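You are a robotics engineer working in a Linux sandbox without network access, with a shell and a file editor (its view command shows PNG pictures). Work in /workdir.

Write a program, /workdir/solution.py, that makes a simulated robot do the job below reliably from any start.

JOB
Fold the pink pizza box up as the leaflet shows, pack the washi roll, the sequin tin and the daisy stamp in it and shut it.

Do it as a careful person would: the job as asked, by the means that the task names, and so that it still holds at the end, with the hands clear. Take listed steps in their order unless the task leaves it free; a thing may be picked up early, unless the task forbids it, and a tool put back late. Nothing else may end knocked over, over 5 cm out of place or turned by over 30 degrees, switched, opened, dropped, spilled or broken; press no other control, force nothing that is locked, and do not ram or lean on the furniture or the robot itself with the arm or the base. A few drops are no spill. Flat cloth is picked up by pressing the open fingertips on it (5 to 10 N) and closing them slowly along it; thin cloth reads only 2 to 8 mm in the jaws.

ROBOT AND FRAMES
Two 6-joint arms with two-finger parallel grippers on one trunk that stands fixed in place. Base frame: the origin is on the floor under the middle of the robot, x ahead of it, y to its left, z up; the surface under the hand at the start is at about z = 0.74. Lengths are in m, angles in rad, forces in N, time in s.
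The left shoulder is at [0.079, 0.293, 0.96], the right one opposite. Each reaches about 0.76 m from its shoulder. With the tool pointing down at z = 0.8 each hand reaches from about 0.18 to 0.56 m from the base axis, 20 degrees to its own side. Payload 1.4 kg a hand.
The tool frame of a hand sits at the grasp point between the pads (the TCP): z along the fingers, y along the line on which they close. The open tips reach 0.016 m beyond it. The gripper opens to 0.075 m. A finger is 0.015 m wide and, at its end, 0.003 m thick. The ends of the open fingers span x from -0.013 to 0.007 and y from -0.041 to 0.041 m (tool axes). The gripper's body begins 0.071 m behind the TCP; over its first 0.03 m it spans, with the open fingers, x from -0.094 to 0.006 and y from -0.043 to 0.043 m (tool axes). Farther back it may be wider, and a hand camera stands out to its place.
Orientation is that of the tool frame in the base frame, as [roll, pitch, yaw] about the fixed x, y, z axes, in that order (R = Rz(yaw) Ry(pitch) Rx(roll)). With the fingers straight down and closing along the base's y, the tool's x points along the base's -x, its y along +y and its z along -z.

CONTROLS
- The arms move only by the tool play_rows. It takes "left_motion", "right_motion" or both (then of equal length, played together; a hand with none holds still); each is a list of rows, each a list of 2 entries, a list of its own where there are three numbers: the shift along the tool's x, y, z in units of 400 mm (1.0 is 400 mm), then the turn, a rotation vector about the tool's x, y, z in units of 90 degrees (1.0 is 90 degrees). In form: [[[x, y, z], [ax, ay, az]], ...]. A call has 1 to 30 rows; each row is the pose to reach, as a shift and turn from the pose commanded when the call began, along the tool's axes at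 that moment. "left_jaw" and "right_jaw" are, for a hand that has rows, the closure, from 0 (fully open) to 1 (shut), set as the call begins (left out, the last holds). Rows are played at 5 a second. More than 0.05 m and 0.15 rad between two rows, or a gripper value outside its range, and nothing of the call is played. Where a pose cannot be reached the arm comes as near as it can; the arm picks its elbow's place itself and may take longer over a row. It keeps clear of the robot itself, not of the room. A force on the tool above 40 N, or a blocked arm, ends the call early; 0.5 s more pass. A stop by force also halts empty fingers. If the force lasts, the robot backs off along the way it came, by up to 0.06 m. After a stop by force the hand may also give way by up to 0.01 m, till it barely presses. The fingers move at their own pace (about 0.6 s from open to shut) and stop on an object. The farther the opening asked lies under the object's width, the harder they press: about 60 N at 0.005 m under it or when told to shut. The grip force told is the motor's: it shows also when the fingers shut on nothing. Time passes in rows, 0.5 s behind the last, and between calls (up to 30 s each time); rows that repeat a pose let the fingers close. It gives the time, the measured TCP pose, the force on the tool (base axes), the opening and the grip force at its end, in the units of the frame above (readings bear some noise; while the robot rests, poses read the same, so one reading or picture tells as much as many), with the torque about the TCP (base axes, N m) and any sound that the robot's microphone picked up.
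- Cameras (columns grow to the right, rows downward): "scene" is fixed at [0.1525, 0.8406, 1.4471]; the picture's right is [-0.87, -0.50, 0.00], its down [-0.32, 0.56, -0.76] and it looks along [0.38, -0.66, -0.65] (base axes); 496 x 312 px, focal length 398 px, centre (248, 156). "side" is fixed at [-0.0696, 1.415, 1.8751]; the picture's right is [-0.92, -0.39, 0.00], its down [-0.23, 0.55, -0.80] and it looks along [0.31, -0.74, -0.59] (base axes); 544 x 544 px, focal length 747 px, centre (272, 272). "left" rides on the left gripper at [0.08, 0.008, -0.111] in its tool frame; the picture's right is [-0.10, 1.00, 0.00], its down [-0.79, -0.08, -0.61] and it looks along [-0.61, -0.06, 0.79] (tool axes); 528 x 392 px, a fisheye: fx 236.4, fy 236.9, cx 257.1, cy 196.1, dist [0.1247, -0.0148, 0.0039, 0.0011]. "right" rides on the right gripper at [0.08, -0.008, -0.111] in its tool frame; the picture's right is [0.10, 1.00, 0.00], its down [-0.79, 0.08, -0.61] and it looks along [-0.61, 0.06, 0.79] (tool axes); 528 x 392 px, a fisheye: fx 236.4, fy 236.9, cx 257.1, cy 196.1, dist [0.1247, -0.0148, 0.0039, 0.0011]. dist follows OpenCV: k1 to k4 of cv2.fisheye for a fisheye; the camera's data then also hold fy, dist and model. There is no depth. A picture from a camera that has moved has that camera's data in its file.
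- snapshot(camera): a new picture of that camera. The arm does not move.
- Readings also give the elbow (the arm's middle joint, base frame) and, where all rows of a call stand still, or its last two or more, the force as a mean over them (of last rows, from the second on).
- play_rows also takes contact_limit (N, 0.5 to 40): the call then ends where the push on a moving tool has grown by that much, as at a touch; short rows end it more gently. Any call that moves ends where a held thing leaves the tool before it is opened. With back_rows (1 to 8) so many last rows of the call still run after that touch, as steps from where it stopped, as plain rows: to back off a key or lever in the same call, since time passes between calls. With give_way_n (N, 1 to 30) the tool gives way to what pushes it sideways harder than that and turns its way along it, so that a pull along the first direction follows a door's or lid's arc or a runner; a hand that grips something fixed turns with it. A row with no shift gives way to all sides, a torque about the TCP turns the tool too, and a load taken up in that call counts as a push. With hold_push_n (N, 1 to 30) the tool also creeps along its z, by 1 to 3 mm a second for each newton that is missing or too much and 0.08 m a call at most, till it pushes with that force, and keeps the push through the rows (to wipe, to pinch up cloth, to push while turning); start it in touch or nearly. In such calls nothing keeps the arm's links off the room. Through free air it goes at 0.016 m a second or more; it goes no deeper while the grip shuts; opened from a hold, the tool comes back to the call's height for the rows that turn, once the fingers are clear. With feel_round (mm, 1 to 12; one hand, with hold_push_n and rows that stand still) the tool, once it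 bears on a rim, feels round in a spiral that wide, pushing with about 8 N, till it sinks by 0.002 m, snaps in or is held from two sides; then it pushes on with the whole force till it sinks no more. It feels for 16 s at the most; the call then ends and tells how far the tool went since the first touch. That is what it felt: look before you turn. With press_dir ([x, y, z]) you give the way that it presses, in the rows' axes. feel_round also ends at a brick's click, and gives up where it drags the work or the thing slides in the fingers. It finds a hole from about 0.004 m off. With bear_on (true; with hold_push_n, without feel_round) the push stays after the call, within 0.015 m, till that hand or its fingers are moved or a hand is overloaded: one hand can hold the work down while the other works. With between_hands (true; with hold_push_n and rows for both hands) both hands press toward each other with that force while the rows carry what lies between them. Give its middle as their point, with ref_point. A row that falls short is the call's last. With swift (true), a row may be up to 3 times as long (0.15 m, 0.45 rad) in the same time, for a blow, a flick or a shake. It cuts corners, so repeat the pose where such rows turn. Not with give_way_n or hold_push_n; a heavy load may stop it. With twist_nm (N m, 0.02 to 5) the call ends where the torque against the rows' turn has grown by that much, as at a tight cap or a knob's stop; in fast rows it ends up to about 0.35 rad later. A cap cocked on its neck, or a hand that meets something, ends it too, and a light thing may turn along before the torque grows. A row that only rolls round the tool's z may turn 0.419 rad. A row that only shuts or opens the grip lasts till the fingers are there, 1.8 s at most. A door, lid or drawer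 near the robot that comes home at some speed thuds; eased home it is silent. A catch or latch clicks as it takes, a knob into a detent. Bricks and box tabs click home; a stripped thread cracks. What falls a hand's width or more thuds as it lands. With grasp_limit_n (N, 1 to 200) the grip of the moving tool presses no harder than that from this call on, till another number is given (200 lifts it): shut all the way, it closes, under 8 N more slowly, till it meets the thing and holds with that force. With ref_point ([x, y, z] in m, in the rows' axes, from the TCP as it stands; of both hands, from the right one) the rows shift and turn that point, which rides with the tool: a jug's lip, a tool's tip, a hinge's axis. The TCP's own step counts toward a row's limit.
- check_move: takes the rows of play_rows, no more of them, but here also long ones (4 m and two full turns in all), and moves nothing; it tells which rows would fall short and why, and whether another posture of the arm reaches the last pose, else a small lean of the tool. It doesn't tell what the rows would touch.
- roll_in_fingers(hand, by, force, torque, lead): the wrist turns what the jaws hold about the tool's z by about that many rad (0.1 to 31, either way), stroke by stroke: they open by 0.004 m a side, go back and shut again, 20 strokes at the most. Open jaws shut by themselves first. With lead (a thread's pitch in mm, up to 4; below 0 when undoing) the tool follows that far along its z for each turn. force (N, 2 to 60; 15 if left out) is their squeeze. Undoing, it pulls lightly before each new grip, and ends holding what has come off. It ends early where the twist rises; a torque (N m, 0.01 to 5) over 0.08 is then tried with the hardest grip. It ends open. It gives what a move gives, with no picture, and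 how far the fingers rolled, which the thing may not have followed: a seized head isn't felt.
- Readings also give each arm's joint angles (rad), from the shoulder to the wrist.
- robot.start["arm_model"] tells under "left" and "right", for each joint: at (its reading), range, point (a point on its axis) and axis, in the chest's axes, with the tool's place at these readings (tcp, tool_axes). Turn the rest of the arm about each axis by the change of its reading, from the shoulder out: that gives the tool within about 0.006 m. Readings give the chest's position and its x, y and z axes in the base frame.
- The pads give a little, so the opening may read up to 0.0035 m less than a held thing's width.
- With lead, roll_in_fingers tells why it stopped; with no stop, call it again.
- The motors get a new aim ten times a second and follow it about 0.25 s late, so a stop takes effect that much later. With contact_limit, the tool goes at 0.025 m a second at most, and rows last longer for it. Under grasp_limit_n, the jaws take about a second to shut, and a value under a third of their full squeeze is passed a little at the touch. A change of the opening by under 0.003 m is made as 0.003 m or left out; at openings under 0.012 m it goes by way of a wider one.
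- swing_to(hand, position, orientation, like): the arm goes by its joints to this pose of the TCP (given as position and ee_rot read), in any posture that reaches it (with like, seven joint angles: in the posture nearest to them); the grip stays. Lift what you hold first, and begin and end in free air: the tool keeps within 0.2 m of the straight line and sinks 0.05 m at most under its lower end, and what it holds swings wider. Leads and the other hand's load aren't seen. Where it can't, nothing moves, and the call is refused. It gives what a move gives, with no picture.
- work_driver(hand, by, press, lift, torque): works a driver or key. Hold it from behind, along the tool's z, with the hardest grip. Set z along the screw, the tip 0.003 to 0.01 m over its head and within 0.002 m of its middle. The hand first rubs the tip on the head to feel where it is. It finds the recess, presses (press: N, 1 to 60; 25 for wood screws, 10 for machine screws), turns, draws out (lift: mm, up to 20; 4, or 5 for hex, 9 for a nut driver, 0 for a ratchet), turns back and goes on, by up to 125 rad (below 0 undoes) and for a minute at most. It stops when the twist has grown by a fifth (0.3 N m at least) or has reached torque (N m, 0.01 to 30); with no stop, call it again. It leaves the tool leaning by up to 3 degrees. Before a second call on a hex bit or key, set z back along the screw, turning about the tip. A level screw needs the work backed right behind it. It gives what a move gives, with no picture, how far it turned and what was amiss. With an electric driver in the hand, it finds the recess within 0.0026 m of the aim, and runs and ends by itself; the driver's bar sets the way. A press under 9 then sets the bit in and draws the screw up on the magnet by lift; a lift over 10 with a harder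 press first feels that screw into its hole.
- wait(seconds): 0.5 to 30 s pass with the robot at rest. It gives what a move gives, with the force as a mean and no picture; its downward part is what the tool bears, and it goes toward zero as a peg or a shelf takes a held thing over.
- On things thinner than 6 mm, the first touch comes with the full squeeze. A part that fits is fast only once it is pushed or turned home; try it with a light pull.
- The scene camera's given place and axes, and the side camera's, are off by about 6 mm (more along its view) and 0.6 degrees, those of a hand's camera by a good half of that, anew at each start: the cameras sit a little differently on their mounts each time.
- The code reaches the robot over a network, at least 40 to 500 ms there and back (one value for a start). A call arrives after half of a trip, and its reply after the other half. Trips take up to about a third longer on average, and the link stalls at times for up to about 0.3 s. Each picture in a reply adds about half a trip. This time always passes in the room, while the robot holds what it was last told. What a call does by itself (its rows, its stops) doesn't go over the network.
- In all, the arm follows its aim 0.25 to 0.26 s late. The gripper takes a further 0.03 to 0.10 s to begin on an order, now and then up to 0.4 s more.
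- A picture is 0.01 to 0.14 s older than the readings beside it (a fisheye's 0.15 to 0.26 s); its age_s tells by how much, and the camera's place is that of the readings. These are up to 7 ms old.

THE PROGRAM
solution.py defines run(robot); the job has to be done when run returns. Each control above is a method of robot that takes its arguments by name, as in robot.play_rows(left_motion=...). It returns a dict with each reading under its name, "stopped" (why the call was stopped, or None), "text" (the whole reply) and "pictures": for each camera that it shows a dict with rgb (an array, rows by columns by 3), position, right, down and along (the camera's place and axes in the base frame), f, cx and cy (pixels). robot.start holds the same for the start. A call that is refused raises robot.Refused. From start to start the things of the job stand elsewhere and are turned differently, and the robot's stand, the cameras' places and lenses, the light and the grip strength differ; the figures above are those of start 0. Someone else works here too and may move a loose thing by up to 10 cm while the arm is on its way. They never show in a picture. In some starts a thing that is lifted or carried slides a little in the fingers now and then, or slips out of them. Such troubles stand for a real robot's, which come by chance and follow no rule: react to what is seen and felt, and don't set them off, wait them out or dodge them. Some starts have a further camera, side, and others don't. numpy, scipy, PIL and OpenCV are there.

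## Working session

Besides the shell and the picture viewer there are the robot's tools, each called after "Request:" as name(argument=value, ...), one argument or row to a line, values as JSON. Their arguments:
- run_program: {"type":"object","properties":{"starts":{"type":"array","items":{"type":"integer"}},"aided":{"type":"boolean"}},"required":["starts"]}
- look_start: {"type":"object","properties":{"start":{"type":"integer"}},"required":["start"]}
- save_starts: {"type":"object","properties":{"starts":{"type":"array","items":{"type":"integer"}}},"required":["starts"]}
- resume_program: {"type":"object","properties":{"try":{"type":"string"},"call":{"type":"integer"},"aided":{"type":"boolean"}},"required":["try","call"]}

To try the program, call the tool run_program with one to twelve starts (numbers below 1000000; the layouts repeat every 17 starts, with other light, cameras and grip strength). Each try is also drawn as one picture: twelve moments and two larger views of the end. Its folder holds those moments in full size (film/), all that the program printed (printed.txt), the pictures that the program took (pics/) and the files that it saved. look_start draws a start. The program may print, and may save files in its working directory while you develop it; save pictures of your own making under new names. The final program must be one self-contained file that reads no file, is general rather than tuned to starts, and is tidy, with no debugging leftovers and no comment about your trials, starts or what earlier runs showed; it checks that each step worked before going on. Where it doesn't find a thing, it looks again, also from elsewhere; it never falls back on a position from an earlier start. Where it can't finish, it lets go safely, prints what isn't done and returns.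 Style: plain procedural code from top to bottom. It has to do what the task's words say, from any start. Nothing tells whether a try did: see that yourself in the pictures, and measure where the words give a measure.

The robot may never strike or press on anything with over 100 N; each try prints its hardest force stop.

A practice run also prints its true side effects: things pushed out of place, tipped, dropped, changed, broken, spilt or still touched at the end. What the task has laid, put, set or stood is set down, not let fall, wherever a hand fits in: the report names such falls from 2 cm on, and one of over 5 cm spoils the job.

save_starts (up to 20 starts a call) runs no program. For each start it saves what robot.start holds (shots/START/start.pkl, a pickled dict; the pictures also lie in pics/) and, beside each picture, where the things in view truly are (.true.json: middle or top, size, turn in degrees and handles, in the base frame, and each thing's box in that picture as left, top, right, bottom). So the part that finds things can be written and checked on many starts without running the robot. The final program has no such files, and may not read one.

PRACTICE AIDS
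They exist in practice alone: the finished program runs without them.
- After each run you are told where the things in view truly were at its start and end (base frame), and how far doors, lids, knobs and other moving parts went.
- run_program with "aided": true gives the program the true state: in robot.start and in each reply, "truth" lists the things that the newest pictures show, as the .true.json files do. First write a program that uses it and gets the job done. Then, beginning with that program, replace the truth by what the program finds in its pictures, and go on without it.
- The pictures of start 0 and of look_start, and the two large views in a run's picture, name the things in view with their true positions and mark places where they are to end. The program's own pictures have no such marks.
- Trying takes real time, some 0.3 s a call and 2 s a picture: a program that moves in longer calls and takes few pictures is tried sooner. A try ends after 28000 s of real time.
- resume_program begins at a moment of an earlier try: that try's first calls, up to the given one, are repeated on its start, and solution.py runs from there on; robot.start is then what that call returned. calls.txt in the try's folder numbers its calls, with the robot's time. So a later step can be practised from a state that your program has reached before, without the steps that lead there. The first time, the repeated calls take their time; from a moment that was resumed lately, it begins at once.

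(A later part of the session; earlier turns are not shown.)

```bash
cd /workdir && cat src/60_hand.py src/62_look.py src/65_drag.py src/70_fold.py
```

```text
# ---------------------------------------------------------------- placing a hand

def hand_pose(hand, at, pointing, closing):
    """Fingertips at a place, pointing one way and closing along another; the wrist the easier way round."""
    z = unit(pointing)
    y = unit(closing - (closing @ z) * z)
    choices = [pose(at, np.array([np.cross(s * y, z), s * y, z]).T) for s in (1, -1)]
    return max(choices, key=lambda tip: joint_room(hand, tip))


def easy_pose(hand, at, tilt=None, roll=0.0):
    """Fingertips at a place, tilted away from the shoulder (by default as reach asks) and rolled about the fingers."""
    out = np.asarray(at) - arm_base(hand)
    if tilt is None:
        tilt = np.interp(np.hypot(out[0], out[1]), [0.25, 0.42, 0.55, 0.64], [0, 12, 27, 42])
    return pose(at, turn(Z, np.arctan2(out[1], out[0])) @ turn(Y, -tilt * DEG) @ turn(Z, roll * DEG) @ DOWN)


def pressing_pose(hand, spot):
    """Shut fingers standing on a spot with their lower corner."""
    return easy_pose(hand, spot) @ pose((-0.006, 0, 0))


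def parked(hand):
    return easy_pose(hand, (0.3, 0.45 if hand == "left" else -0.2, 0.93), 0)


HAND_BALLS = np.array([[-8, 0, -15, 18], [-25, 0, -45, 32], [-25, 20, -85, 40], [-25, -20, -85, 40], [-70, 20, -85, 38],
                       [-70, -20, -85, 38], [-44, 0, -135, 32], [-44, 0, -185, 36], [25, 0, -142, 20],
                       [55, 0, -142, 20], [86, 0, -138, 22]]) * MM


def arm_balls(hand, tip):
    """Middles and radii of balls that cover a hand and its forearm."""
    places, rots, _ = links(hand, joints_for(hand, tip))
    arm = [places[4] + rots[3][:, 0] * 0.06] + list(np.linspace(places[2], places[3], 6))
    return np.vstack([apply(tip, HAND_BALLS[:, :3]), arm]), np.r_[HAND_BALLS[:, 3], np.full(len(arm), 0.045)]


def arm_gap(left, right):
    """The free distance between the two arms, given as balls."""
    return (np.linalg.norm(left[0][:, None] - right[0], axis=2) - left[1][:, None] - right[1]).min()


def hand_gap(tip, points, gap=0.0):
    """The least free distance between the fingers, with the body behind them, and some points."""
    x, y, z = apply(inverse(tip), points).T
    wedge = np.max([z, x - 0.006, (z - x - 0.006) * 0.7, np.abs(y) - np.minimum(gap / 2 + 0.002 - 0.42 * z, 0.048 + gap / 4),
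                    -0.1 - x, -0.11 - z], axis=0)
    balls = HAND_BALLS[6:]
    return min(wedge.min(), (np.linalg.norm(np.c_[x, y, z][:, None] - balls[:, :3], axis=2) - balls[:, 3]).min())
# ---------------------------------------------------------------- looking

CELL = 0.004


def face_points(x):
    """Points spread evenly over all panels, in the box's frame."""
    panels = panel_poses(dict(zip(HINGES, x[HINGE_SLOTS])))
    grid = np.mgrid[-120:121:12, -163:281:12, :1].reshape(3, -1).T * MM
    points = []
    for name, outline in OUTLINES.items():
        contour = outline[:, :2].astype(np.float32)
        points += [apply(panels[name], p) for p in grid if cv2.pointPolygonTest(contour, tuple(p[:2]), False) >= 0]
    return np.array(points)


def box_votes(x, shot, places):
    """For places in the room: 1 where the picture shows pink there, -1 where it shows wood, else 0."""
    magenta = gaussian_filter(shot.pink + shot.red, 1)
    votes = (shot.bright > 3.8) * (((magenta > 0.2) & (shot.pink < 0.2)) * 1.0 - ((magenta < -0.04) & (shot.pink < -0.18)))
    seen = apply(inverse(camera_pose(x, shot)), places)
    return np.nan_to_num(sample(votes, project(shot.picture, seen))) * (seen[..., 2] > 0.02)


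def search_box(rig, shots, reach, swing):
    """Try all places within a reach and a turn of the believed one, and take the one that is most pink."""
    here, points = rig.x[SLOT["box"]].copy(), face_points(rig.x)
    half, margin = int(reach / CELL), int(0.33 / CELL)
    steps = np.arange(-half - margin, half + margin + 1) * CELL
    grid = np.stack(np.meshgrid(here[0] + steps, here[1] + steps, [TABLE], indexing="ij"), -1)[:, :, 0]
    levels = np.round(points[:, 2] / 0.008).astype(int)
    maps = {level: sum(box_votes(rig.x, shot, grid + Z * level * 0.008) for shot in shots).astype(np.float32)
            for level in set(levels)}
    best = (-np.inf, here)
    for yaw in here[2] + np.arange(-swing, swing + 1e-6, 2.5 * DEG):
        cells = np.round(points @ turn(Z, yaw).T / CELL).astype(int) + margin
        total = sum(maps[level][i:i + 2 * half + 1, j:j + 2 * half + 1] for level, (i, j, _) in zip(levels, cells))
        i, j = np.unravel_index(total.argmax(), total.shape)
        if total[i, j] > best[0]:
            best = (total[i, j], [here[0] + (i - half) * CELL, here[1] + (j - half) * CELL, yaw])
    if best[0] > 0.2 * len(points):
        forget(rig, "box", [0.008, 0.008, 0.05], best[1])


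def look(rig, *cameras, reach=0.0, swing=0.6):
    """Fit the box in new pictures, searching for it first if a reach is given. Gives the best share that fitted."""
    shots = [take(rig, camera) for camera in cameras]
    if reach:
        search_box(rig, shots, reach, swing)
    return max([fit_box(rig, shot) for shot in shots])


def learn_arms(rig):
    """Show each hand's camera the box from several postures, which tells that arm's errors."""
    for hand in ("right", "left"):
        middle = box_pose(rig.x)[:3, 3]
        out = middle - arm_base(hand)
        spot = middle - unit(out * [1, 1, 0]) * max(0.06, np.hypot(out[0], out[1]) - 0.52)
        for tilt, roll, height in ((20, 0, 0.16), (30, -60, 0.10), (35, 50, 0.08), (25, 0, 0.07)):
            travel(rig, 0.07, **{hand: easy_pose(hand, spot + Z * height, tilt, roll)})
            shot = take(rig, hand)
            if height > 0.15:
                fit_fingertips(rig, shot)
            fit_box(rig, shot)
        if hand == "right":
            travel(rig, right=easy_pose(hand, (0.33, -0.15, 0.88)))
# ---------------------------------------------------------------- sliding the box about

TRAY_LINE, LEAFLET_LINE, EDGE_LINE = 0.075, 0.64, 0.30
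DRAG_PUSH = 5.0


def frame_at(place):
    return pose((place[0], place[1], TABLE), turn(Z, place[2]))


def slide_path(rig, goal):
    """Places (x, y, yaw) to the goal: first away from the tray and the leaflet, then round, then in."""
    here = rig.x[SLOT["box"]].copy()
    goal = np.array([goal[0], goal[1], here[2] + (goal[2] - here[2] + np.pi) % (2 * np.pi) - np.pi])
    panels = panel_poses(dict(zip(HINGES, rig.x[HINGE_SLOTS])))
    corners = np.vstack([apply(panels[name], OUTLINES[name]) for name in PANELS])
    marks = [here]
    for place in np.linspace(here, goal, int(abs(goal[2] - here[2]) / 0.1) + 1, endpoint=False):
        spread = apply(frame_at(place), corners)
        marks.append(place + [min(LEAFLET_LINE - spread[:, 0].max(), 0), max(TRAY_LINE - spread[:, 1].min(), 0), 0])
    marks.append(goal)
    return [place for a, b in zip(marks, marks[1:])
            for place in np.linspace(a, b, int(np.linalg.norm((b - a) * [1, 1, 0.15]) / 0.012) + 2)[1:]]


def pick_spots(rig, places, spots):
    """The spots for the two hands that take the box farthest along the places, and how far that is."""
    frames = [box_pose(rig.x)] + [frame_at(place) for place in places]
    balls = {hand: [] for hand in HANDS}
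    for hand in HANDS:
        for spot in spots:
            balls[hand].append([])
            for frame in frames:
                at = apply(frame, spot)
                tip = pressing_pose(hand, at)
                if at[0] < EDGE_LINE or joint_room(hand, tip) < 0.1:
                    break
                balls[hand][-1].append(arm_balls(hand, tip))
    best = (0, 0, None, None)
    for left, left_balls in zip(spots, balls["left"]):
        for right, right_balls in zip(spots, balls["right"]):
            gaps = [arm_gap(a, b) for a, b in zip(left_balls, right_balls)]
            count = np.argmax(np.array(gaps + [0]) < 0.025) - 1
            apart = np.linalg.norm(left - right)
            if apart > 0.11 and (count, -abs(apart - 0.2)) > best[:2]:
                best = (count, -abs(apart - 0.2), left, right)
    if best[0] < 1:
        raise Trouble("the box lies where the two hands can't slide it")
    return {"left": best[2], "right": best[3]}, best[0]


def slide_once(rig, goal, spots):
    """Press on the box with both hands and slide it toward the goal as far as they can go."""
    places = slide_path(rig, goal)
    chosen, count = pick_spots(rig, places, [np.array([x, y, 2.8]) * MM for x, y in spots])
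    frames = [box_pose(rig.x)] + [frame_at(place) for place in places[:count]]
    down = {hand: pressing_pose(hand, apply(frames[0], spot)) for hand, spot in chosen.items()}
    travel(rig, jaws={"left": 1, "right": 1}, **{hand: shifted(tip, 0.015 * Z) for hand, tip in down.items()})
    follow(rig, {hand: between(rig.aim[hand], tip, 0.004) for hand, tip in down.items()})
    bear(rig, left=-DRAG_PUSH * Z, right=-DRAG_PUSH * Z)
    paths, pushes = {}, {}
    for hand, spot in chosen.items():
        track = np.array([apply(frame, spot) for frame in frames])
        moves = np.diff(track, axis=0)
        paths[hand] = [pressing_pose(hand, at) for at in track[1:]]
        pushes[hand] = DRAG_PUSH * (0.6 * moves / (np.linalg.norm(moves, axis=1)[:, None] + 0.001) - Z)
    follow(rig, paths, pushes)
    bear(rig, left=-DRAG_PUSH * Z, right=-DRAG_PUSH * Z)
    bear(rig, left=NO_PUSH, right=NO_PUSH)
    follow(rig, {hand: between(rig.aim[hand], raised(hand, rig.aim[hand], 0.11), 0.012) for hand in HANDS},
           jaws={"left": 0, "right": 0})
    rig.x[SLOT["box"]] = places[count - 1]
    print(chosen, count, len(places), (places[count - 1] * [1e3, 1e3, 57.3]).round())
# ---------------------------------------------------------------- working on panels

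JAW_SPAN = 0.075
SET_SHARE = 0.59


def jaw_for(gap):
    return 1 - gap / JAW_SPAN


def other(hand):
    return "left" if hand == "right" else "right"


def bent(rig, angles, place=None):
    """The unknowns with some creases at other angles (degrees), and perhaps the box at another place."""
    x = rig.x.copy()
    for hinge, angle in angles.items():
        x[SLOT[hinge]] = angle * DEG
    if place is not None:
        x[SLOT["box"]] = place
    return x


def states(a, b, step=5 * DEG):
    """The box's states on the way from a (left out) to b."""
    change = np.abs(b - a)
    count = int(max(change[HINGE_SLOTS].max() / step, (change[SLOT["box"]] / (0.01, 0.01, 0.06)).max())) + 1
    return np.linspace(a, b, count + 1)[1:]


def grip_on(panel, at, pointing, side):
    """A hand's pose on a panel, in the flat blank's frame (mm); side tells which way round the hand is."""
    z = unit([*pointing, 0])
    return SimpleNamespace(panel=panel, pose=pose(np.array([*at, 0]) * MM, np.array([np.cross(side * Z, z), side * Z, z]).T))


def gripping(x, grip):
    return placed_panels(x)[grip.panel] @ grip.pose


def backed(tip, distance):
    return tip @ pose((0, 0, -distance))


def bend(rig, hand, grip, angles, place=None, push=None):
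    """Take a pinched panel to new crease angles, or slide the box by it."""
    goal = bent(rig, angles, place)
    follow(rig, {hand: [gripping(x, grip) for x in states(rig.x, goal)]}, None if push is None else {hand: push})
    rig.x = goal


def set_jaw(rig, hand, gap, rows=5):
    follow(rig, {hand: [rig.aim[hand]]}, jaws={hand: jaw_for(gap)}, rest=rows)


def let_go(rig, hand, back=0.04):
    bear(rig, **{hand: NO_PUSH})
    set_jaw(rig, hand, 0.03, 3)
    go(rig, hand, backed(rig.aim[hand], back), step=0.01)


def hold_down(rig, hand, spot, force):
    """Press shut fingers on a spot (mm, in the box's frame)."""
    tip = pressing_pose(hand, apply(box_pose(rig.x), np.array([*spot, 2.8]) * MM))
    travel(rig, jaws={hand: 1}, **{hand: shifted(tip, 0.015 * Z)})
    go(rig, hand, tip, step=0.004)
    bear(rig, **{hand: -force * Z})


def lift_off(rig, hand, height=0.09):
    bear(rig, **{hand: NO_PUSH})
    go(rig, hand, raised(hand, rig.aim[hand], height), step=0.012)


def shovel(hand, at, inward, lean, gap):
    """The hand leaning back from a level direction, with its lower fingertip at a place."""
    pointing = inward * np.sin(lean * DEG) - Z * np.cos(lean * DEG)
    upward = inward * np.cos(lean * DEG) + Z * np.sin(lean * DEG)
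    return hand_pose(hand, at + upward * gap / 2, pointing, upward)


def felt(rig, hand, point, height):
    """Learn from a touch that a point of the hand is at a known height."""
    arm = read_joints(rig, hand), rig.heading[hand], rig.push[hand]
    slots = np.concatenate([SLOT[hand, name] for name in ARM_ERRORS])
    expected, matrix = slopes(lambda x: apply(true_tip(x, hand, *arm), point)[2:], rig.x, slots)
    loosen(rig, (hand, "drift"), [0, 0, 0.003, 0, 0, 0])
    rig.x, rig.cov = kalman(rig.x, rig.cov, matrix, height - expected, np.array([0.0005 ** -2]))


def get_under(rig, hand, edge, inward):
    """Raise a flat edge by friction with one corner of a fingertip, and swing the other corner under it."""
    gap = 0.03
    plain = shovel(hand, edge, inward, 20, gap)[:3, :3]
    along = np.cross(Z, inward)
    corner = np.array([-0.006, -np.sign(plain[:, 1] @ inward) * gap / 2, 0])
    side = np.sign(plain[:, 0] @ along)

    def placed(ahead, up, roll, yaw, lean=0):
        rot = turn(along, -lean * DEG) @ turn(Z, side * yaw * DEG) @ turn(inward, -side * roll * DEG) @ plain
        return pose(edge + (ahead * inward + up * Z) * MM - rot @ corner, rot)

    travel(rig, jaws={hand: jaw_for(gap)}, **{hand: placed(-14, 14, 0, 15)})
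    go(rig, hand, placed(-12, 0, 0, 15), step=0.005, push=-4 * Z, rest=2)
    felt(rig, hand, corner, TABLE + 0.001)
    go(rig, hand, placed(0, 0, 0, 15), step=0.003, push=4 * inward - 3 * Z)
    marks = np.array([[0, 0, 0, 0, 15, 0, 4, -3], [3, 0, 0, 0, 15, 0, 7.5, -2], [12, 0, 15, 20, 15, 0, 7.5, 0],
                      [20, 0, 15, 20, -20, 0, 7.5, 0], [27, 5, 15, 20, -20, 30, 3, 0], [29, 10, 15, 20, -20, 30, 2, 0]])
    rows = np.array([np.interp(np.arange(1, 30), marks[:, 0], column) for column in marks.T[1:]]).T
    follow(rig, {hand: [placed(*row[:5]) for row in rows]}, {hand: rows[:, 5:] @ [inward, Z]})


def sweep(rig, hand, panel, spot, angles, inward, leans, force, gap=0.035):
    """Push a panel round with the lower fingertip on its outer face."""
    steps = states(rig.x, bent(rig, angles))
    frames = [placed_panels(x)[panel] for x in steps]
    path = [shovel(hand, apply(frame, (spot[0] * MM, spot[1] * MM, -BOARD / 2)), inward, lean, gap)
            for frame, lean in zip(frames, np.linspace(*leans, len(frames)))]
    pushes = [frame[:3, 2] * force * min((k + 1) / 3, 1) + rig.push[hand] * max(1 - (k + 1) / 3, 0) for k, frame in enumerate(frames)]
    follow(rig, {hand: path}, {hand: pushes}, {hand: jaw_for(gap)})
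    rig.x = steps[-1]


def ready(hand):
    return easy_pose(hand, (0.33, 0.36 if hand == "left" else 0.03, 0.87))


def stand_back(rig):
    travel(rig, 0.1, jaws={"left": 0, "right": 0}, **{hand: ready(hand) for hand in HANDS})


def standing_edges(x):
    places = edge_places(x, EDGE_POINT, EDGE_PANEL)
    return places[places[:, 2] > TABLE + 0.012]


def choose_hold(rig, hand, work, later, spots):
    """The spot to press on that leaves most room for the other hand's poses and the standing panels."""
    others = [arm_balls(other(hand), tip) for tip in work]
    edges = np.vstack([standing_edges(x) for x in states(rig.x, later, 30 * DEG)] + [standing_edges(rig.x)])

    def room(spot):
        tip = pressing_pose(hand, apply(box_pose(rig.x), np.array([*spot, 2.8]) * MM))
        if tip[0, 3] < EDGE_LINE or joint_room(hand, tip) < 0.08 or tip[2, 2] > -np.cos(33 * DEG):
            return -1
        balls = arm_balls(hand, tip)
        return min(3 * hand_gap(tip, edges), *(arm_gap(balls, b) for b in others))

    spot = max(spots, key=room)
    return spot, room(spot)


def reach_of(rig, hand, grip, hinge, angle):
    """How far toward an angle a hand can turn a panel in one grip."""
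    reached = crease(rig, hinge)
    if joint_room(hand, backed(gripping(rig.x, grip), 0.04)) > 0.05:
        for x in states(rig.x, bent(rig, {hinge: angle})):
            if joint_room(hand, gripping(x, grip)) < 0.05:
                break
            reached = float(x[SLOT[hinge][0]]) / DEG
    return reached


def pinch(rig, hand, grip, gap=0.04, height=0.09):
    """Come down on a panel's edge and shut the fingers on it. True if it is between them."""
    tip = gripping(rig.x, grip)
    travel(rig, height, jaws={hand: jaw_for(gap)}, **{hand: backed(tip, 0.04)})
    go(rig, hand, tip, step=0.006)
    set_jaw(rig, hand, 0)
    print("gap", rig.reply[hand + "_finger_gap"], rig.reply[hand + "_gripper_force"])
    return rig.reply[hand + "_finger_gap"] > 0.0008


def carry(rig, hand, grips, *places):
    """Pinch a wall and slide the box by it through some places (x, y, yaw in degrees)."""
    marks = [rig.x] + [bent(rig, {}, (px, py, yaw * DEG)) for px, py, yaw in places]
    turns = np.round((rig.x[SLOT["box"][2]] - marks[1][SLOT["box"][2]]) / (2 * np.pi))
    rig.x[SLOT["box"][2]] -= turns * 2 * np.pi
    way = [rig.x] + [x for a, b in zip(marks, marks[1:]) for x in states(a, b)]
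    grip = max(grips, key=lambda g: min(joint_room(hand, gripping(x, g)) for x in way))
    if not pinch(rig, hand, grip):
        let_go(rig, hand)
        raise Trouble("the wall wasn't between the fingers")
    follow(rig, {hand: [shifted(gripping(x, grip), 0.002 * Z) for x in way]}, rest=2)
    rig.x[SLOT["box"]] = way[-1][SLOT["box"]]
    let_go(rig, hand)
    loosen(rig, "box", [0.004, 0.004, 0.03])
```

```bash
cd /workdir && cat dev/harness.py dev/lib.py dev/mont.py dev/last.py dev/remark.py; for r in 017 020 024 028; do echo "=== $r"; cat runs/${r}_start14/solution.py 2>/dev/null || ls -d runs/${r}*; done
```

```text
import sys,pickle,time,os,traceback
import lib
from lib import *
SHORT={'left side':'Ls','right side':'Rs','left front ear':'Lfe','right front ear':'Rfe','left back ear':'Lbe','right back ear':'Rbe','front wall':'fw','wall top':'top','inner wall':'in','back wall':'bw','lid':'lid','left lid wing':'Lw','right lid wing':'Rw','lid flap':'flap'}
class Spy:
    def __init__(s,robot): s.r=robot;s.start=robot.start;s.Refused=robot.Refused;s.n=0;s.log=[];s.truth=robot.start.get('truth',[]);s.rig=None;s.t=robot.start['time']
    def __getattr__(s,name):
        def f(**kw):
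            s.n+=1
            r=getattr(s.r,name)(**kw)
            if 'truth' in r: s.truth=r['truth']
            s.t=r.get('time',s.t)
            odd=[k+': '+str(r[k])[:150] for k in r if not k.startswith(('left_','right_','chest','left joints','right joints')) and k not in ('time','text','pictures','truth','taken') and r[k] is not None]
            if odd: print('   [%d]'%s.n,odd)
            s.log.append(dict(n=s.n,name=name,kw=kw,r={k:v for k,v in r.items() if k!='text'},rig=pack(s.rig) if s.rig else None))
            return r
        return f
def pack(rig):
    import copy
    return {k:copy.deepcopy(v) for k,v in vars(rig).items() if k!='robot'}
def angles(rig):
    return {SHORT[t['name'][15:]]:t['now'] for t in rig.robot.truth if 'now' in t}
def tell(rig,tag='',hands=(),keys=None):
    a=angles(rig);b=[t for t in rig.robot.truth if t['name']=='pink pizza box']
    s=f"[{rig.robot.n} {rig.robot.t:.0f}s] {tag} "+' '.join(f'{k}={a[k]:.0f}' for k in SHORT.values() if k in a and (abs(a[k])>0.9 if keys is None else k in keys))
    if b: s+=f" box {b[0]['centre'][0]*1e3:.0f},{b[0]['centre'][1]*1e3:.0f},{b[0]['yaw']:.0f}"+(f" tilt {b[0]['tilt']}" if b[0]['tilt'] else '')
    B=inverse(box_pose(rig.x))
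    if b:
        e=rig.x[SLOT['box']]-truth_box(rig.robot.truth);s+=f" est{e[0]*1e3:+.0f}{e[1]*1e3:+.0f}{((e[2]/DEG+180)%360-180):+.0f}"
    for h in hands:
        p=(B@tip_pose(rig,h))[:3,3]*1e3;e=p-(B@rig.aim[h])[:3,3]*1e3
        s+=f" |{h[0]} at {p[0]:.0f},{p[1]:.0f},{p[2]:.1f} err {e[0]:.1f},{e[1]:.1f},{e[2]:.1f} F {np.round(B[:3,:3]@rig.reply[h+'_wrist_force']).astype(int)}"
    print(s)
def mark(rig,name):
    d=pack(rig);d['n']=rig.robot.n
    pickle.dump(d,open(f'mark_{name}.pkl','wb'));print(f'MARK {name} call {rig.robot.n}')
def begin(robot,resume=None):
    spy=Spy(robot)
    if resume:
        d=pickle.load(open('/workdir/runs/%s/mark_%s.pkl'%resume,'rb'));spy.n=d.pop('n')
        rig=SimpleNamespace(robot=spy,**d)
        if not hasattr(rig,'push'): rig.push={'left':np.zeros(3),'right':-Z*8}
        k=ENDS[-1]-len(rig.x);rig.x=np.pad(rig.x,(0,k));rig.cov=np.pad(rig.cov,(0,k))
        if 'left_position' in robot.start: rig.reply=robot.start
    else: rig=new_rig(spy)
    spy.rig=rig
    return rig
def finish(rig): pickle.dump(rig.robot.log,open('log.pkl','wb'))
def tz(rig,name):
    t=[t for t in rig.robot.truth if t['name']=='pink pizza box '+name]
    return round((t[0]['centre'][2]-TABLE)*1e3) if t else None
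import glob
for _f in sorted(glob.glob('/workdir/src/*.py')): exec(compile(open(_f).read(),_f,'exec'))
np.set_printoptions(precision=4,suppress=True,linewidth=200)
def save(n,im): cv2.imwrite('/workdir/v/'+n+'.png',im[...,::-1])
class Fake:
    def __init__(s,start): s.start=start;s.pics=start['pictures']
    def snapshot(s,camera): return {'pictures':s.pics}
def overlay(rig,shot,s=1,x=None,full=False):
    x=rig.x if x is None else x
    im=cv2.resize(shot.picture['rgb'],None,fx=s,fy=s,interpolation=cv2.INTER_CUBIC)
    px=silhouette(x,shot)[2]
    if full: px=project(shot.picture,apply(inverse(camera_pose(x,shot)),edge_places(x,EDGE_POINT,EDGE_PANEL)))
    for u,v in (px+0.5)*s:
        if 1<=u<im.shape[1]-1 and 1<=v<im.shape[0]-1: im[int(v),int(u)]=(0,0,255);im[int(v)-(s>1),int(u)]=(0,0,255)
    return im
def truth_box(T):
    b=[t for t in T if t['name']=='pink pizza box']
    return np.array([*b[0]['centre'][:2],b[0]['yaw']*DEG]) if b else None
import sys,glob,cv2,numpy as np
run=sys.argv[1];sel=sys.argv[2];sc=float(sys.argv[3]) if len(sys.argv)>3 else 1;cols=int(sys.argv[4]) if len(sys.argv)>4 else 3
d=glob.glob(f'/workdir/runs/{run}*')[0]
fs=[f for f in sorted(glob.glob(d+'/pics/*.png')) if not f.split('/')[-1].startswith('000')]
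if sel=='film': fs=sorted(glob.glob(d+'/film/*.png'))
else: fs=eval('fs[%s]'%sel) if ':' in sel else [fs[int(i)] for i in sel.split(',')]
ims=[]
for f in fs:
    im=cv2.imread(f)
    if 'left' in f or 'right' in f: im=im[:300]
    im=cv2.resize(im,None,fx=sc,fy=sc,interpolation=cv2.INTER_CUBIC if sc>=1 else cv2.INTER_AREA)
    cv2.putText(im,f.split('/')[-1][:-4],(4,14),0,0.5,(0,255,0),1);ims.append(im)
H=max(i.shape[0] for i in ims);W=max(i.shape[1] for i in ims)
ims=[np.pad(i,((0,H-i.shape[0]),(0,W-i.shape[1]),(0,0))) for i in ims]
while len(ims)%cols: ims.append(ims[0]*0)
cv2.imwrite('/workdir/v/a.png',np.vstack([np.hstack(ims[i:i+cols]) for i in range(0,len(ims),cols)]))
import sys,glob,pickle; sys.path.insert(0,'/workdir/dev')
from lib import *
L=pickle.load(open(glob.glob(f'/workdir/runs/{sys.argv[1]}*')[0]+'/log.pkl','rb'))
e=L[-1];r=e['r'];rig=SimpleNamespace(**e['rig'])
print({k:v for k,v in r.items() if k not in('pictures','truth','chest axes','chest position')})
for h in HANDS:
    if h+'_motion' in e['kw']:
        print(h,len(e['kw'][h+'_motion']))
        for row in e['kw'][h+'_motion'][::3]:
            m=rig.ordered[h]@pose(np.array(row[0])*.4,spin(np.array(row[1])*np.pi/2))@inverse(TIP_TO_TCP)
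            o=other(h);print(m[:3,3],joints_for(h,m),round(arm_gap(arm_balls(h,m),arm_balls(o,read_tcp(r,o)@inverse(TIP_TO_TCP)))*1e3))
import sys,glob,pickle
# make a mark from a run's log: state just after call n (rig is logged before the reply is stored)
run,n,name=sys.argv[1],int(sys.argv[2]),sys.argv[3]
d=glob.glob(f'/workdir/runs/{run}*')[0]
L=pickle.load(open(d+'/log.pkl','rb'))
e=[e for e in L if e['n']==n][0];rig=e['rig'];rig['n']=n
nxt=[e for e in L if e['n']==n+1]
if nxt: rig['ordered']=nxt[0]['rig']['ordered']
pickle.dump(rig,open(d+f'/mark_{name}.pkl','wb'));print(d)
=== 017
import sys; sys.path.insert(0,'/workdir/dev')
from harness import *
def run(robot):
    rig=begin(robot)
    try: work(rig)
    finally: finish(rig)
FLAT=[(0,y) for y in (-145,-95,-45,0,45,93,140,185,225)]+[(x,y) for x in (-100,100) for y in (-45,0,45)]
def work(rig):
    rig.x[SLOT['box']]=truth_box(rig.robot.truth)
    travel(rig,left=parked('left'),right=parked('right'))
    print(look(rig,'scene'))
    learn_arms(rig);tell(rig,'learnt')
    goal=np.array([0.35,0.21,-90*DEG])
    for k in range(4):
        slide_once(rig,goal,FLAT);tell(rig,'slid')
        print(look(rig,'left','right'));tell(rig,'seen')
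        e=rig.x[SLOT['box']]-goal
        if np.hypot(e[0],e[1])<0.01 and abs(e[2])<4*DEG: break
    mark(rig,'placed')
=== 020
import sys; sys.path.insert(0,'/workdir/dev')
from harness import *
def run(robot):
    rig=begin(robot,('017_start14','placed'))
    try: work(rig)
    finally: finish(rig)
FLAT=[(0,y) for y in (-145,-95,-45,0,45,93,140,185,225)]+[(x,y) for x in (-100,100) for y in (-45,0,45)]
def work(rig):
    print(look(rig,'scene','left','right',reach=0.1));tell(rig,'seen')
    goal=np.array([0.35,0.21,-90*DEG])
    for k in range(4):
        slide_once(rig,goal,FLAT);tell(rig,'slid')
        print(look(rig,'left','right','scene',reach=0.1));tell(rig,'seen')
        e=rig.x[SLOT['box']]-goal;e[2]=(e[2]+np.pi)%(2*np.pi)-np.pi
        if np.hypot(e[0],e[1])<0.01 and abs(e[2])<4*DEG: break
    mark(rig,'placed')
=== 024
import sys; sys.path.insert(0,'/workdir/dev')
from harness import *
def run(robot):
    rig=begin(robot,('020_start14','placed'))
    try: work(rig)
    finally: finish(rig)
def work(rig):
    B=box_pose(rig.x);bx=B[:3,0];by=B[:3,1]
    P=lambda x,y,z:apply(B,np.array([x,y,z])*MM)
    hold_down(rig,'right',(95,5),22);tell(rig,'hold',['right'])
    get_under(rig,'left',P(-124.8,5,0),bx);tell(rig,'under',['left'])
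    grip=max([grip_on('left side',(-108,0),(1,0),s) for s in (1,-1)],key=lambda g:joint_room('left',gripping(bent(rig,{'left side':35}),g)))
    rig.x=bent(rig,{'left side':35})
    go(rig,'left',gripping(rig.x,grip),swing=0.05,step=0.004,push=NO_PUSH);tell(rig,'pose',['left'])
    lift_off(rig,'right');travel(rig,right=parked('right'));tell(rig,'off',['left'])
    set_jaw(rig,'left',0);tell(rig,'pinch',['left']);print(rig.reply['left_finger_gap'],rig.reply['left_gripper_force'])
    for a in (90,130,143):
        bend(rig,'left',grip,{'left side':a},push=-3*Z);tell(rig,f'bend {a}',['left'])
    take(rig,'scene')
    rig.robot.wait(seconds=10)
    bend(rig,'left',grip,{'left side':84},push=-8*Z);tell(rig,f'back',['left'])
    mark(rig,'left_up')
    for t in (8,12,16,20):
        tilt_by(rig,'left',grip,'left side',t);tell(rig,f'tilt {t} {tz(rig,"right side")}',['left'])
    take(rig,'scene')
=== 028
import sys; sys.path.insert(0,'/workdir/dev')
from harness import *
def run(robot):
    rig=begin(robot,('024_start14','left_up'))
    try: work(rig)
    finally: finish(rig)
def work(rig):
    loosen(rig,'box',[.008,.008,.04]);forget(rig,'left side',3*DEG)
    travel(rig,jaws={'right':0},right=easy_pose('right',apply(box_pose(rig.x),(0.13,0,0.09)),30))
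    print(look(rig,'right'));tell(rig,'seen',['left'])
    B=box_pose(rig.x);bx=B[:3,0];by=B[:3,1]
    P=lambda x,y,z:apply(B,np.array([x,y,z])*MM)
    bear(rig,left=-18*Z)
    get_under(rig,'right',P(124.8,0,0),-bx);tell(rig,'under',['left','right'])
    go(rig,'right',shovel('right',P(110,0,8),-bx,55,0.03),swing=0.05,step=0.004,push=NO_PUSH);tell(rig,'flat',['right'])
    let_go(rig,'left');tell(rig,'let go')
    hold_down(rig,'left',(-25,0),16);tell(rig,'held',['left'])
    rig.x=bent(rig,{'right side':15})
    for a,l,F in ((60,(55,50),4),(100,(50,45),4),(130,(45,40),4.5),(145,(40,40),7)):
        sweep(rig,'right','right side',(112,0),{'right side':a},-bx,l,F,0.03);tell(rig,f'sweep {a}',['right'])
    take(rig,'scene')
    rig.robot.wait(seconds=10)
    sweep(rig,'right','right side',(112,0),{'right side':65},-bx,(40,40),0,0.03);tell(rig,f'back',['right'])
    lift_off(rig,'right');lift_off(rig,'left')
    rig.x=bent(rig,{'right side':82,'left side':82});loosen(rig,'box',[.008,.008,.04])
    for h in ('left side','right side'): forget(rig,h,4*DEG)
    print(look(rig,'left','right','scene'));tell(rig,'seen');print(crease(rig,'left side'),crease(rig,'right side'))
    mark(rig,'sides')
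```

```bash
cd /workdir && for r in 036 038 039 044 048; do echo "=== $r"; cat runs/${r}_start14/solution.py; done
```

```text
=== 036
import sys; sys.path.insert(0,'/workdir/dev')
from harness import *
def run(robot):
    rig=begin(robot,('028_start14','sides'))
    try: work(rig)
    finally: finish(rig)
LEFT=[grip_on('left side',(-108,0),(1,0),s) for s in (1,-1)]
def relook(rig):
    stand_back(rig);loosen(rig,'box',[.003,.003,.02]);print(round(look(rig,'left','right'),2),end=' ')
def ear(rig,name,hand,s,spot):
    side=name.split()[0]+' side';sx=-1 if 'left' in name else 1;sy=-1 if 'front' in name else 1
    g=grip_on(name,(sx*109,sy*103),(-sx,0),s)
    hold_down(rig,other(hand),spot,4)
    a=reach_of(rig,hand,g,name,148)
    pinch(rig,hand,g);tell(rig,'pinch',[hand])
    bend(rig,hand,g,{name:a});tell(rig,'bent %d'%a,[hand])
    rig.robot.wait(seconds=8)
    bend(rig,hand,g,{name:a*0.59})
    let_go(rig,hand);lift_off(rig,other(hand));relook(rig);tell(rig,'done')
def work(rig):
    relook(rig)
    carry(rig,'left',LEFT,(.35,.3,-100),(.41,.375,-154));relook(rig);tell(rig,'carried')
    ear(rig,'left front ear','left',-1,(30,180))
    ear(rig,'right front ear','left',-1,(15,185))
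    mark(rig,'front_ears')
    carry(rig,'left',LEFT,(.35,.34,-120),(.35,.33,-60),(.37,.33,-10));relook(rig);tell(rig,'carried')
    ear(rig,'left back ear','left',-1,(45,-140))
    ear(rig,'right back ear','left',-1,(-45,-140))
    mark(rig,'ears')
    g=max(LEFT,key=lambda g:joint_room('left',gripping(rig.x,g)))
    pinch(rig,'left',g)
    for a,w in ((65,0.5),(90,.5),(65,15),(84,.5),(90,.5),(90,10),(100,10)):
        bend(rig,'left',g,{'left side':a});rig.robot.wait(seconds=w);tell(rig,'held',keys=['Ls']);set_jaw(rig,'left',.06);rig.robot.wait(seconds=2);tell(rig,'rest',keys=['Ls'])
        bend(rig,'left',g,{'left side':angles(rig)['Ls']});set_jaw(rig,'left',0)
=== 038
import sys; sys.path.insert(0,'/workdir/dev')
from harness import *
def run(robot):
    rig=begin(robot,('036_start14','ears'))
    try: work(rig)
    finally: finish(rig)
LEFT=[grip_on('left side',(-108,0),(1,0),s) for s in (1,-1)]
K=['Ls','Rs','Lfe','Rfe','fw','top','in','bw','lid']
def relook(rig):
    stand_back(rig);loosen(rig,'box',[.003,.003,.02]);print(round(look(rig,'left','right'),2),end=' ')
def work(rig):
    B=box_pose(rig.x);inward=B[:3,1]
    hold_down(rig,'left',(0,20),20)
    get_under(rig,'right',apply(B,(0,-.1693,0)),inward);tell(rig,'under',['right'],K)
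    rig.x=bent(rig,{'front wall':8})
    go(rig,'right',shovel('right',apply(B,(0,-.155,.012)),inward,50,.03),step=.004,swing=.06,push=NO_PUSH);tell(rig,'flat',['right'],K)
    for a,l,f in ((40,(50,50),2.2),(70,(50,45),2.2),(92,(45,45),3)):
        sweep(rig,'right','inner wall',(0,-152),{'front wall':a},inward,l,f);tell(rig,'swept %d'%a,['right'],K)
    rig.robot.wait(seconds=8)
    sweep(rig,'right','inner wall',(0,-152),{'front wall':48},inward,(45,50),0);tell(rig,'back',['right'],K)
    go(rig,'right',shifted(rig.aim['right'],-inward*.04));lift_off(rig,'left',.12)
    rig.x=bent(rig,{'front wall':55});loosen(rig,'front wall',5*DEG)
    go(rig,'right',raised('right',rig.aim['right'],.14))
    travel(rig,.14,jaws={'left':0,'right':0},left=easy_pose('left',(.33,.42,.89)),right=easy_pose('right',(.33,.03,.89)))
    print(look(rig,'left','right'),crease(rig,'front wall'));tell(rig,'rest',[],K)
    mark(rig,'front')
=== 039
import sys; sys.path.insert(0,'/workdir/dev')
from harness import *
def run(robot):
    rig=begin(robot,('038_start14','front'))
    try: work(rig)
    finally: finish(rig)
LEFT=[grip_on('left side',(-108,0),(1,0),s) for s in (1,-1)]
K=['Ls','Rs','Lfe','Rfe','fw','top','in','bw','lid']
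def relook(rig):
    travel(rig,.14,jaws={'left':0,'right':0},left=easy_pose('left',(.36,.32,.89)),right=easy_pose('right',(.33,-.03,.89)))
    loosen(rig,'box',[.003,.003,.02]);print(round(look(rig,'left','right'),2),end=' ')
def work(rig):
    travel(rig,.14,right=easy_pose('right',(.33,-.1,.89)))
    carry(rig,'left',LEFT,(.34,.175,3));relook(rig);tell(rig,'carried',[],K)
    B=box_pose(rig.x);inward=B[:3,1];h='right'
    hold_down(rig,'left',(0,105),15)
    mark(rig,'held')
    gap=.042
    def at(fw,th,lean,d=150):
        fr=placed_panels(bent(rig,{'front wall':fw,'wall top':th/2,'inner wall':th/2}))['inner wall']
        return shovel(h,apply(fr,(0,-d*MM,-BOARD/2)),inward,lean,-gap-.002),fr[:3,2]
    t=at(50,0,35)[0]
    travel(rig,.1,jaws={h:jaw_for(gap)},right=shifted(t,-inward*.03))
    def seg(a,b,n):
        rows=np.linspace(a,b,n+1)[1:];P=[at(*r[:3]) for r in rows]
        follow(rig,{h:[p[0] for p in P]},{h:[p[1]*r[3]-Z*r[4] for p,r in zip(P,rows)]});tell(rig,str(b),[h],K)
    go(rig,h,t,step=.008)
    keys=[(50,0,35,0,0),(90,0,30,1.5,0),(90,30,25,5,2),(90,60,20,6,1),(90,90,10,6,0),(90,115,5,6,0),(90,135,0,6,1)]
    for a,b in zip(keys,keys[1:]): seg(a,b,8)
    rig.robot.snapshot(camera='scene');rig.robot.snapshot(camera='right')
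    for g,z in ((.03,30),(.02,26),(.012,22),(0,20)):
        go(rig,h,hand_pose(h,apply(B,(0,-.0706+max(g,.009)/2,z*MM)),-Z,inward),jaw=jaw_for(g),step=.004,push=NO_PUSH,rest=4);tell(rig,'squeeze %.3f'%rig.reply['right_finger_gap'],[h],K)
    set_jaw(rig,h,.04);tell(rig,'open',[h],K)
    lift_off(rig,h,.1);lift_off(rig,'left');relook(rig);tell(rig,'done')
    mark(rig,'rolled')
=== 044
import sys; sys.path.insert(0,'/workdir/dev')
from harness import *
def run(robot):
    rig=begin(robot,('039_start14','held'))
    try: work(rig)
    finally: finish(rig)
LEFT=[grip_on('left side',(-108,0),(1,0),s) for s in (1,-1)]
K=['Ls','Rs','Lfe','Rfe','fw','top','in','bw']
def relook(rig):
    travel(rig,.14,jaws={'left':0,'right':0},left=easy_pose('left',(.36,.32,.89)),right=easy_pose('right',(.33,-.03,.89)))
    loosen(rig,'box',[.003,.003,.02]);print(round(look(rig,'left','right'),2),end=' ')
def work(rig):
    B=box_pose(rig.x);inward=B[:3,1];h='right'
    gap=.046
    def ease(t): return max([t@pose(rot=turn(Y,s*20*DEG)) for s in (1,-1)],key=lambda m:joint_room(h,m))
    def at(fw,th,lean,d=160):
        top=min(.65*th,95)
        fr=placed_panels(bent(rig,{'front wall':fw,'wall top':top,'inner wall':th-top}))['inner wall']
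        return ease(shovel(h,apply(fr,(0,-d*MM,-BOARD/2)),inward,lean,-gap-.002)),fr[:3,2]
    t=at(50,0,35)[0]
    travel(rig,.1,jaws={h:jaw_for(gap)},right=shifted(t,-inward*.03))
    def seg(a,b,n):
        rows=np.linspace(a,b,n+1)[1:];P=[at(*r[:3]) for r in rows]
        follow(rig,{h:[p[0] for p in P]},{h:[inward*r[3]-Z*r[4] for p,r in zip(P,rows)]});
    go(rig,h,t,step=.008)
    keys=[(50,0,35,0,0),(90,0,30,.5,0),(90,30,25,3.2,2.8),(90,60,20,2,5),(90,80,12,-1.5,6),(90,100,6,-3.5,5.5),(90,135,0,-4,4)]
    for a,b in zip(keys,keys[1:]): seg(a,b,8)
    def T(t): tell(rig,t+' %.4f %.0f'%(rig.reply['right_finger_gap'],rig.reply['right_gripper_force']),[h],K)
    def quiet(f,*a,**k):
        try: f(*a,**k)
        except Slip: pass
    go(rig,h,ease(hand_pose(h,apply(B,(0,-.0706+.015,.024)),-Z,inward)),jaw=jaw_for(.032),step=.004,push=NO_PUSH,rest=2);T('in')
    lift_off(rig,'left')
    quiet(set_jaw,rig,h,0,5);T('shut')
    for k in range(3):
        quiet(set_jaw,rig,h,.013,4);T('loose')
        quiet(go,rig,h,shifted(rig.aim[h],-Z*.004),step=.002,push=-3*Z);T('down')
        quiet(set_jaw,rig,h,0,5);T('shut')
    bear(rig,right=NO_PUSH)
    set_jaw(rig,h,.04);tell(rig,'open',[h],K)
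    lift_off(rig,h,.1);rig.x=bent(rig,{'front wall':90,'wall top':90,'inner wall':90,'left side':90,'right side':90,'left front ear':90,'right front ear':90});relook(rig);tell(rig,'done')
    mark(rig,'rolled')
=== 048
import sys; sys.path.insert(0,'/workdir/dev')
from harness import *
def run(robot):
    rig=begin(robot,('044_start14','rolled'))
    try: work(rig)
    finally: finish(rig)
K=['Ls','Rs','Lbe','Rbe','fw','top','in','bw','lid','Lw','Rw','flap']
FRONT=SimpleNamespace(panel='front wall',pose=pose((0,-.097,.0033),np.array([np.cross(Z,Y),Z,Y]).T@turn(Y,-28*DEG)))
def both(rig,grips,angles,place=None):
    goal=bent(rig,angles,None if place is None else (place[0],place[1],place[2]*DEG));xs=states(rig.x,goal)
    follow(rig,{h:[gripping(x,g) for x in xs] for h,g in grips.items()},rest=2);rig.x=goal
def work(rig):
    T=lambda t,h=('left','right'):tell(rig,t,h,K)
    pinch(rig,'right',FRONT);T('pinched',['right'])
    both(rig,{'right':FRONT},{},(.465,.172,31));T('moved',['right'])
    B=box_pose(rig.x);inward=-B[:3,1]
    travel(rig,.1,jaws={'left':0},left=easy_pose('left',(.33,.40,.90)))
    loosen(rig,'box',[.003,.003,.03]);print(look(rig,'left'));T('looked',[])
    B=box_pose(rig.x);inward=-B[:3,1];level=rig.aim['right']
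    edge=B@pose((0,-.0692,0));pitched=edge@pose(rot=turn(X,6*DEG))@inverse(edge)@level
    go(rig,'right',pitched,swing=.03,rest=2);T('pitched',['right']);print(tz(rig,'lid flap'))
    S=lambda y,z:shovel('left',apply(B,(0,y*MM,z*MM)),inward,50,.05)
    travel(rig,.1,jaws={'left':jaw_for(.05)},left=S(300,9))
    go(rig,'left',S(268,9),step=.006);T('under');print(tz(rig,'lid flap'))
    go(rig,'right',level,swing=.03,rest=2);T('level');print(tz(rig,'lid flap'))
    rig.x=bent(rig,{'back wall':3})
    sweep(rig,'left','flap',(0,270),{'back wall':45},inward,(50,45),1,.05);T('45')
    sweep(rig,'left','flap',(0,270),{'back wall':95},inward,(45,45),1,.025);T('91')
    robot=rig.robot;robot.wait(seconds=6);T('waited')
    sweep(rig,'left','flap',(0,270),{'back wall':45},inward,(45,35),0,.025);T('back')
    go(rig,'left',backed(rig.aim['left'],.03),step=.01);T('off')
    rig.x=bent(rig,{'back wall':53})
    travel(rig,.2,jaws={'left':0},left=easy_pose('left',(.30,.36,.96)))
    loosen(rig,'box',[.003,.003,.03]);loosen(rig,'back wall',.08);print(look(rig,'left','scene'),crease(rig,'back wall'));T('looked',[])
    mark(rig,'back')
```

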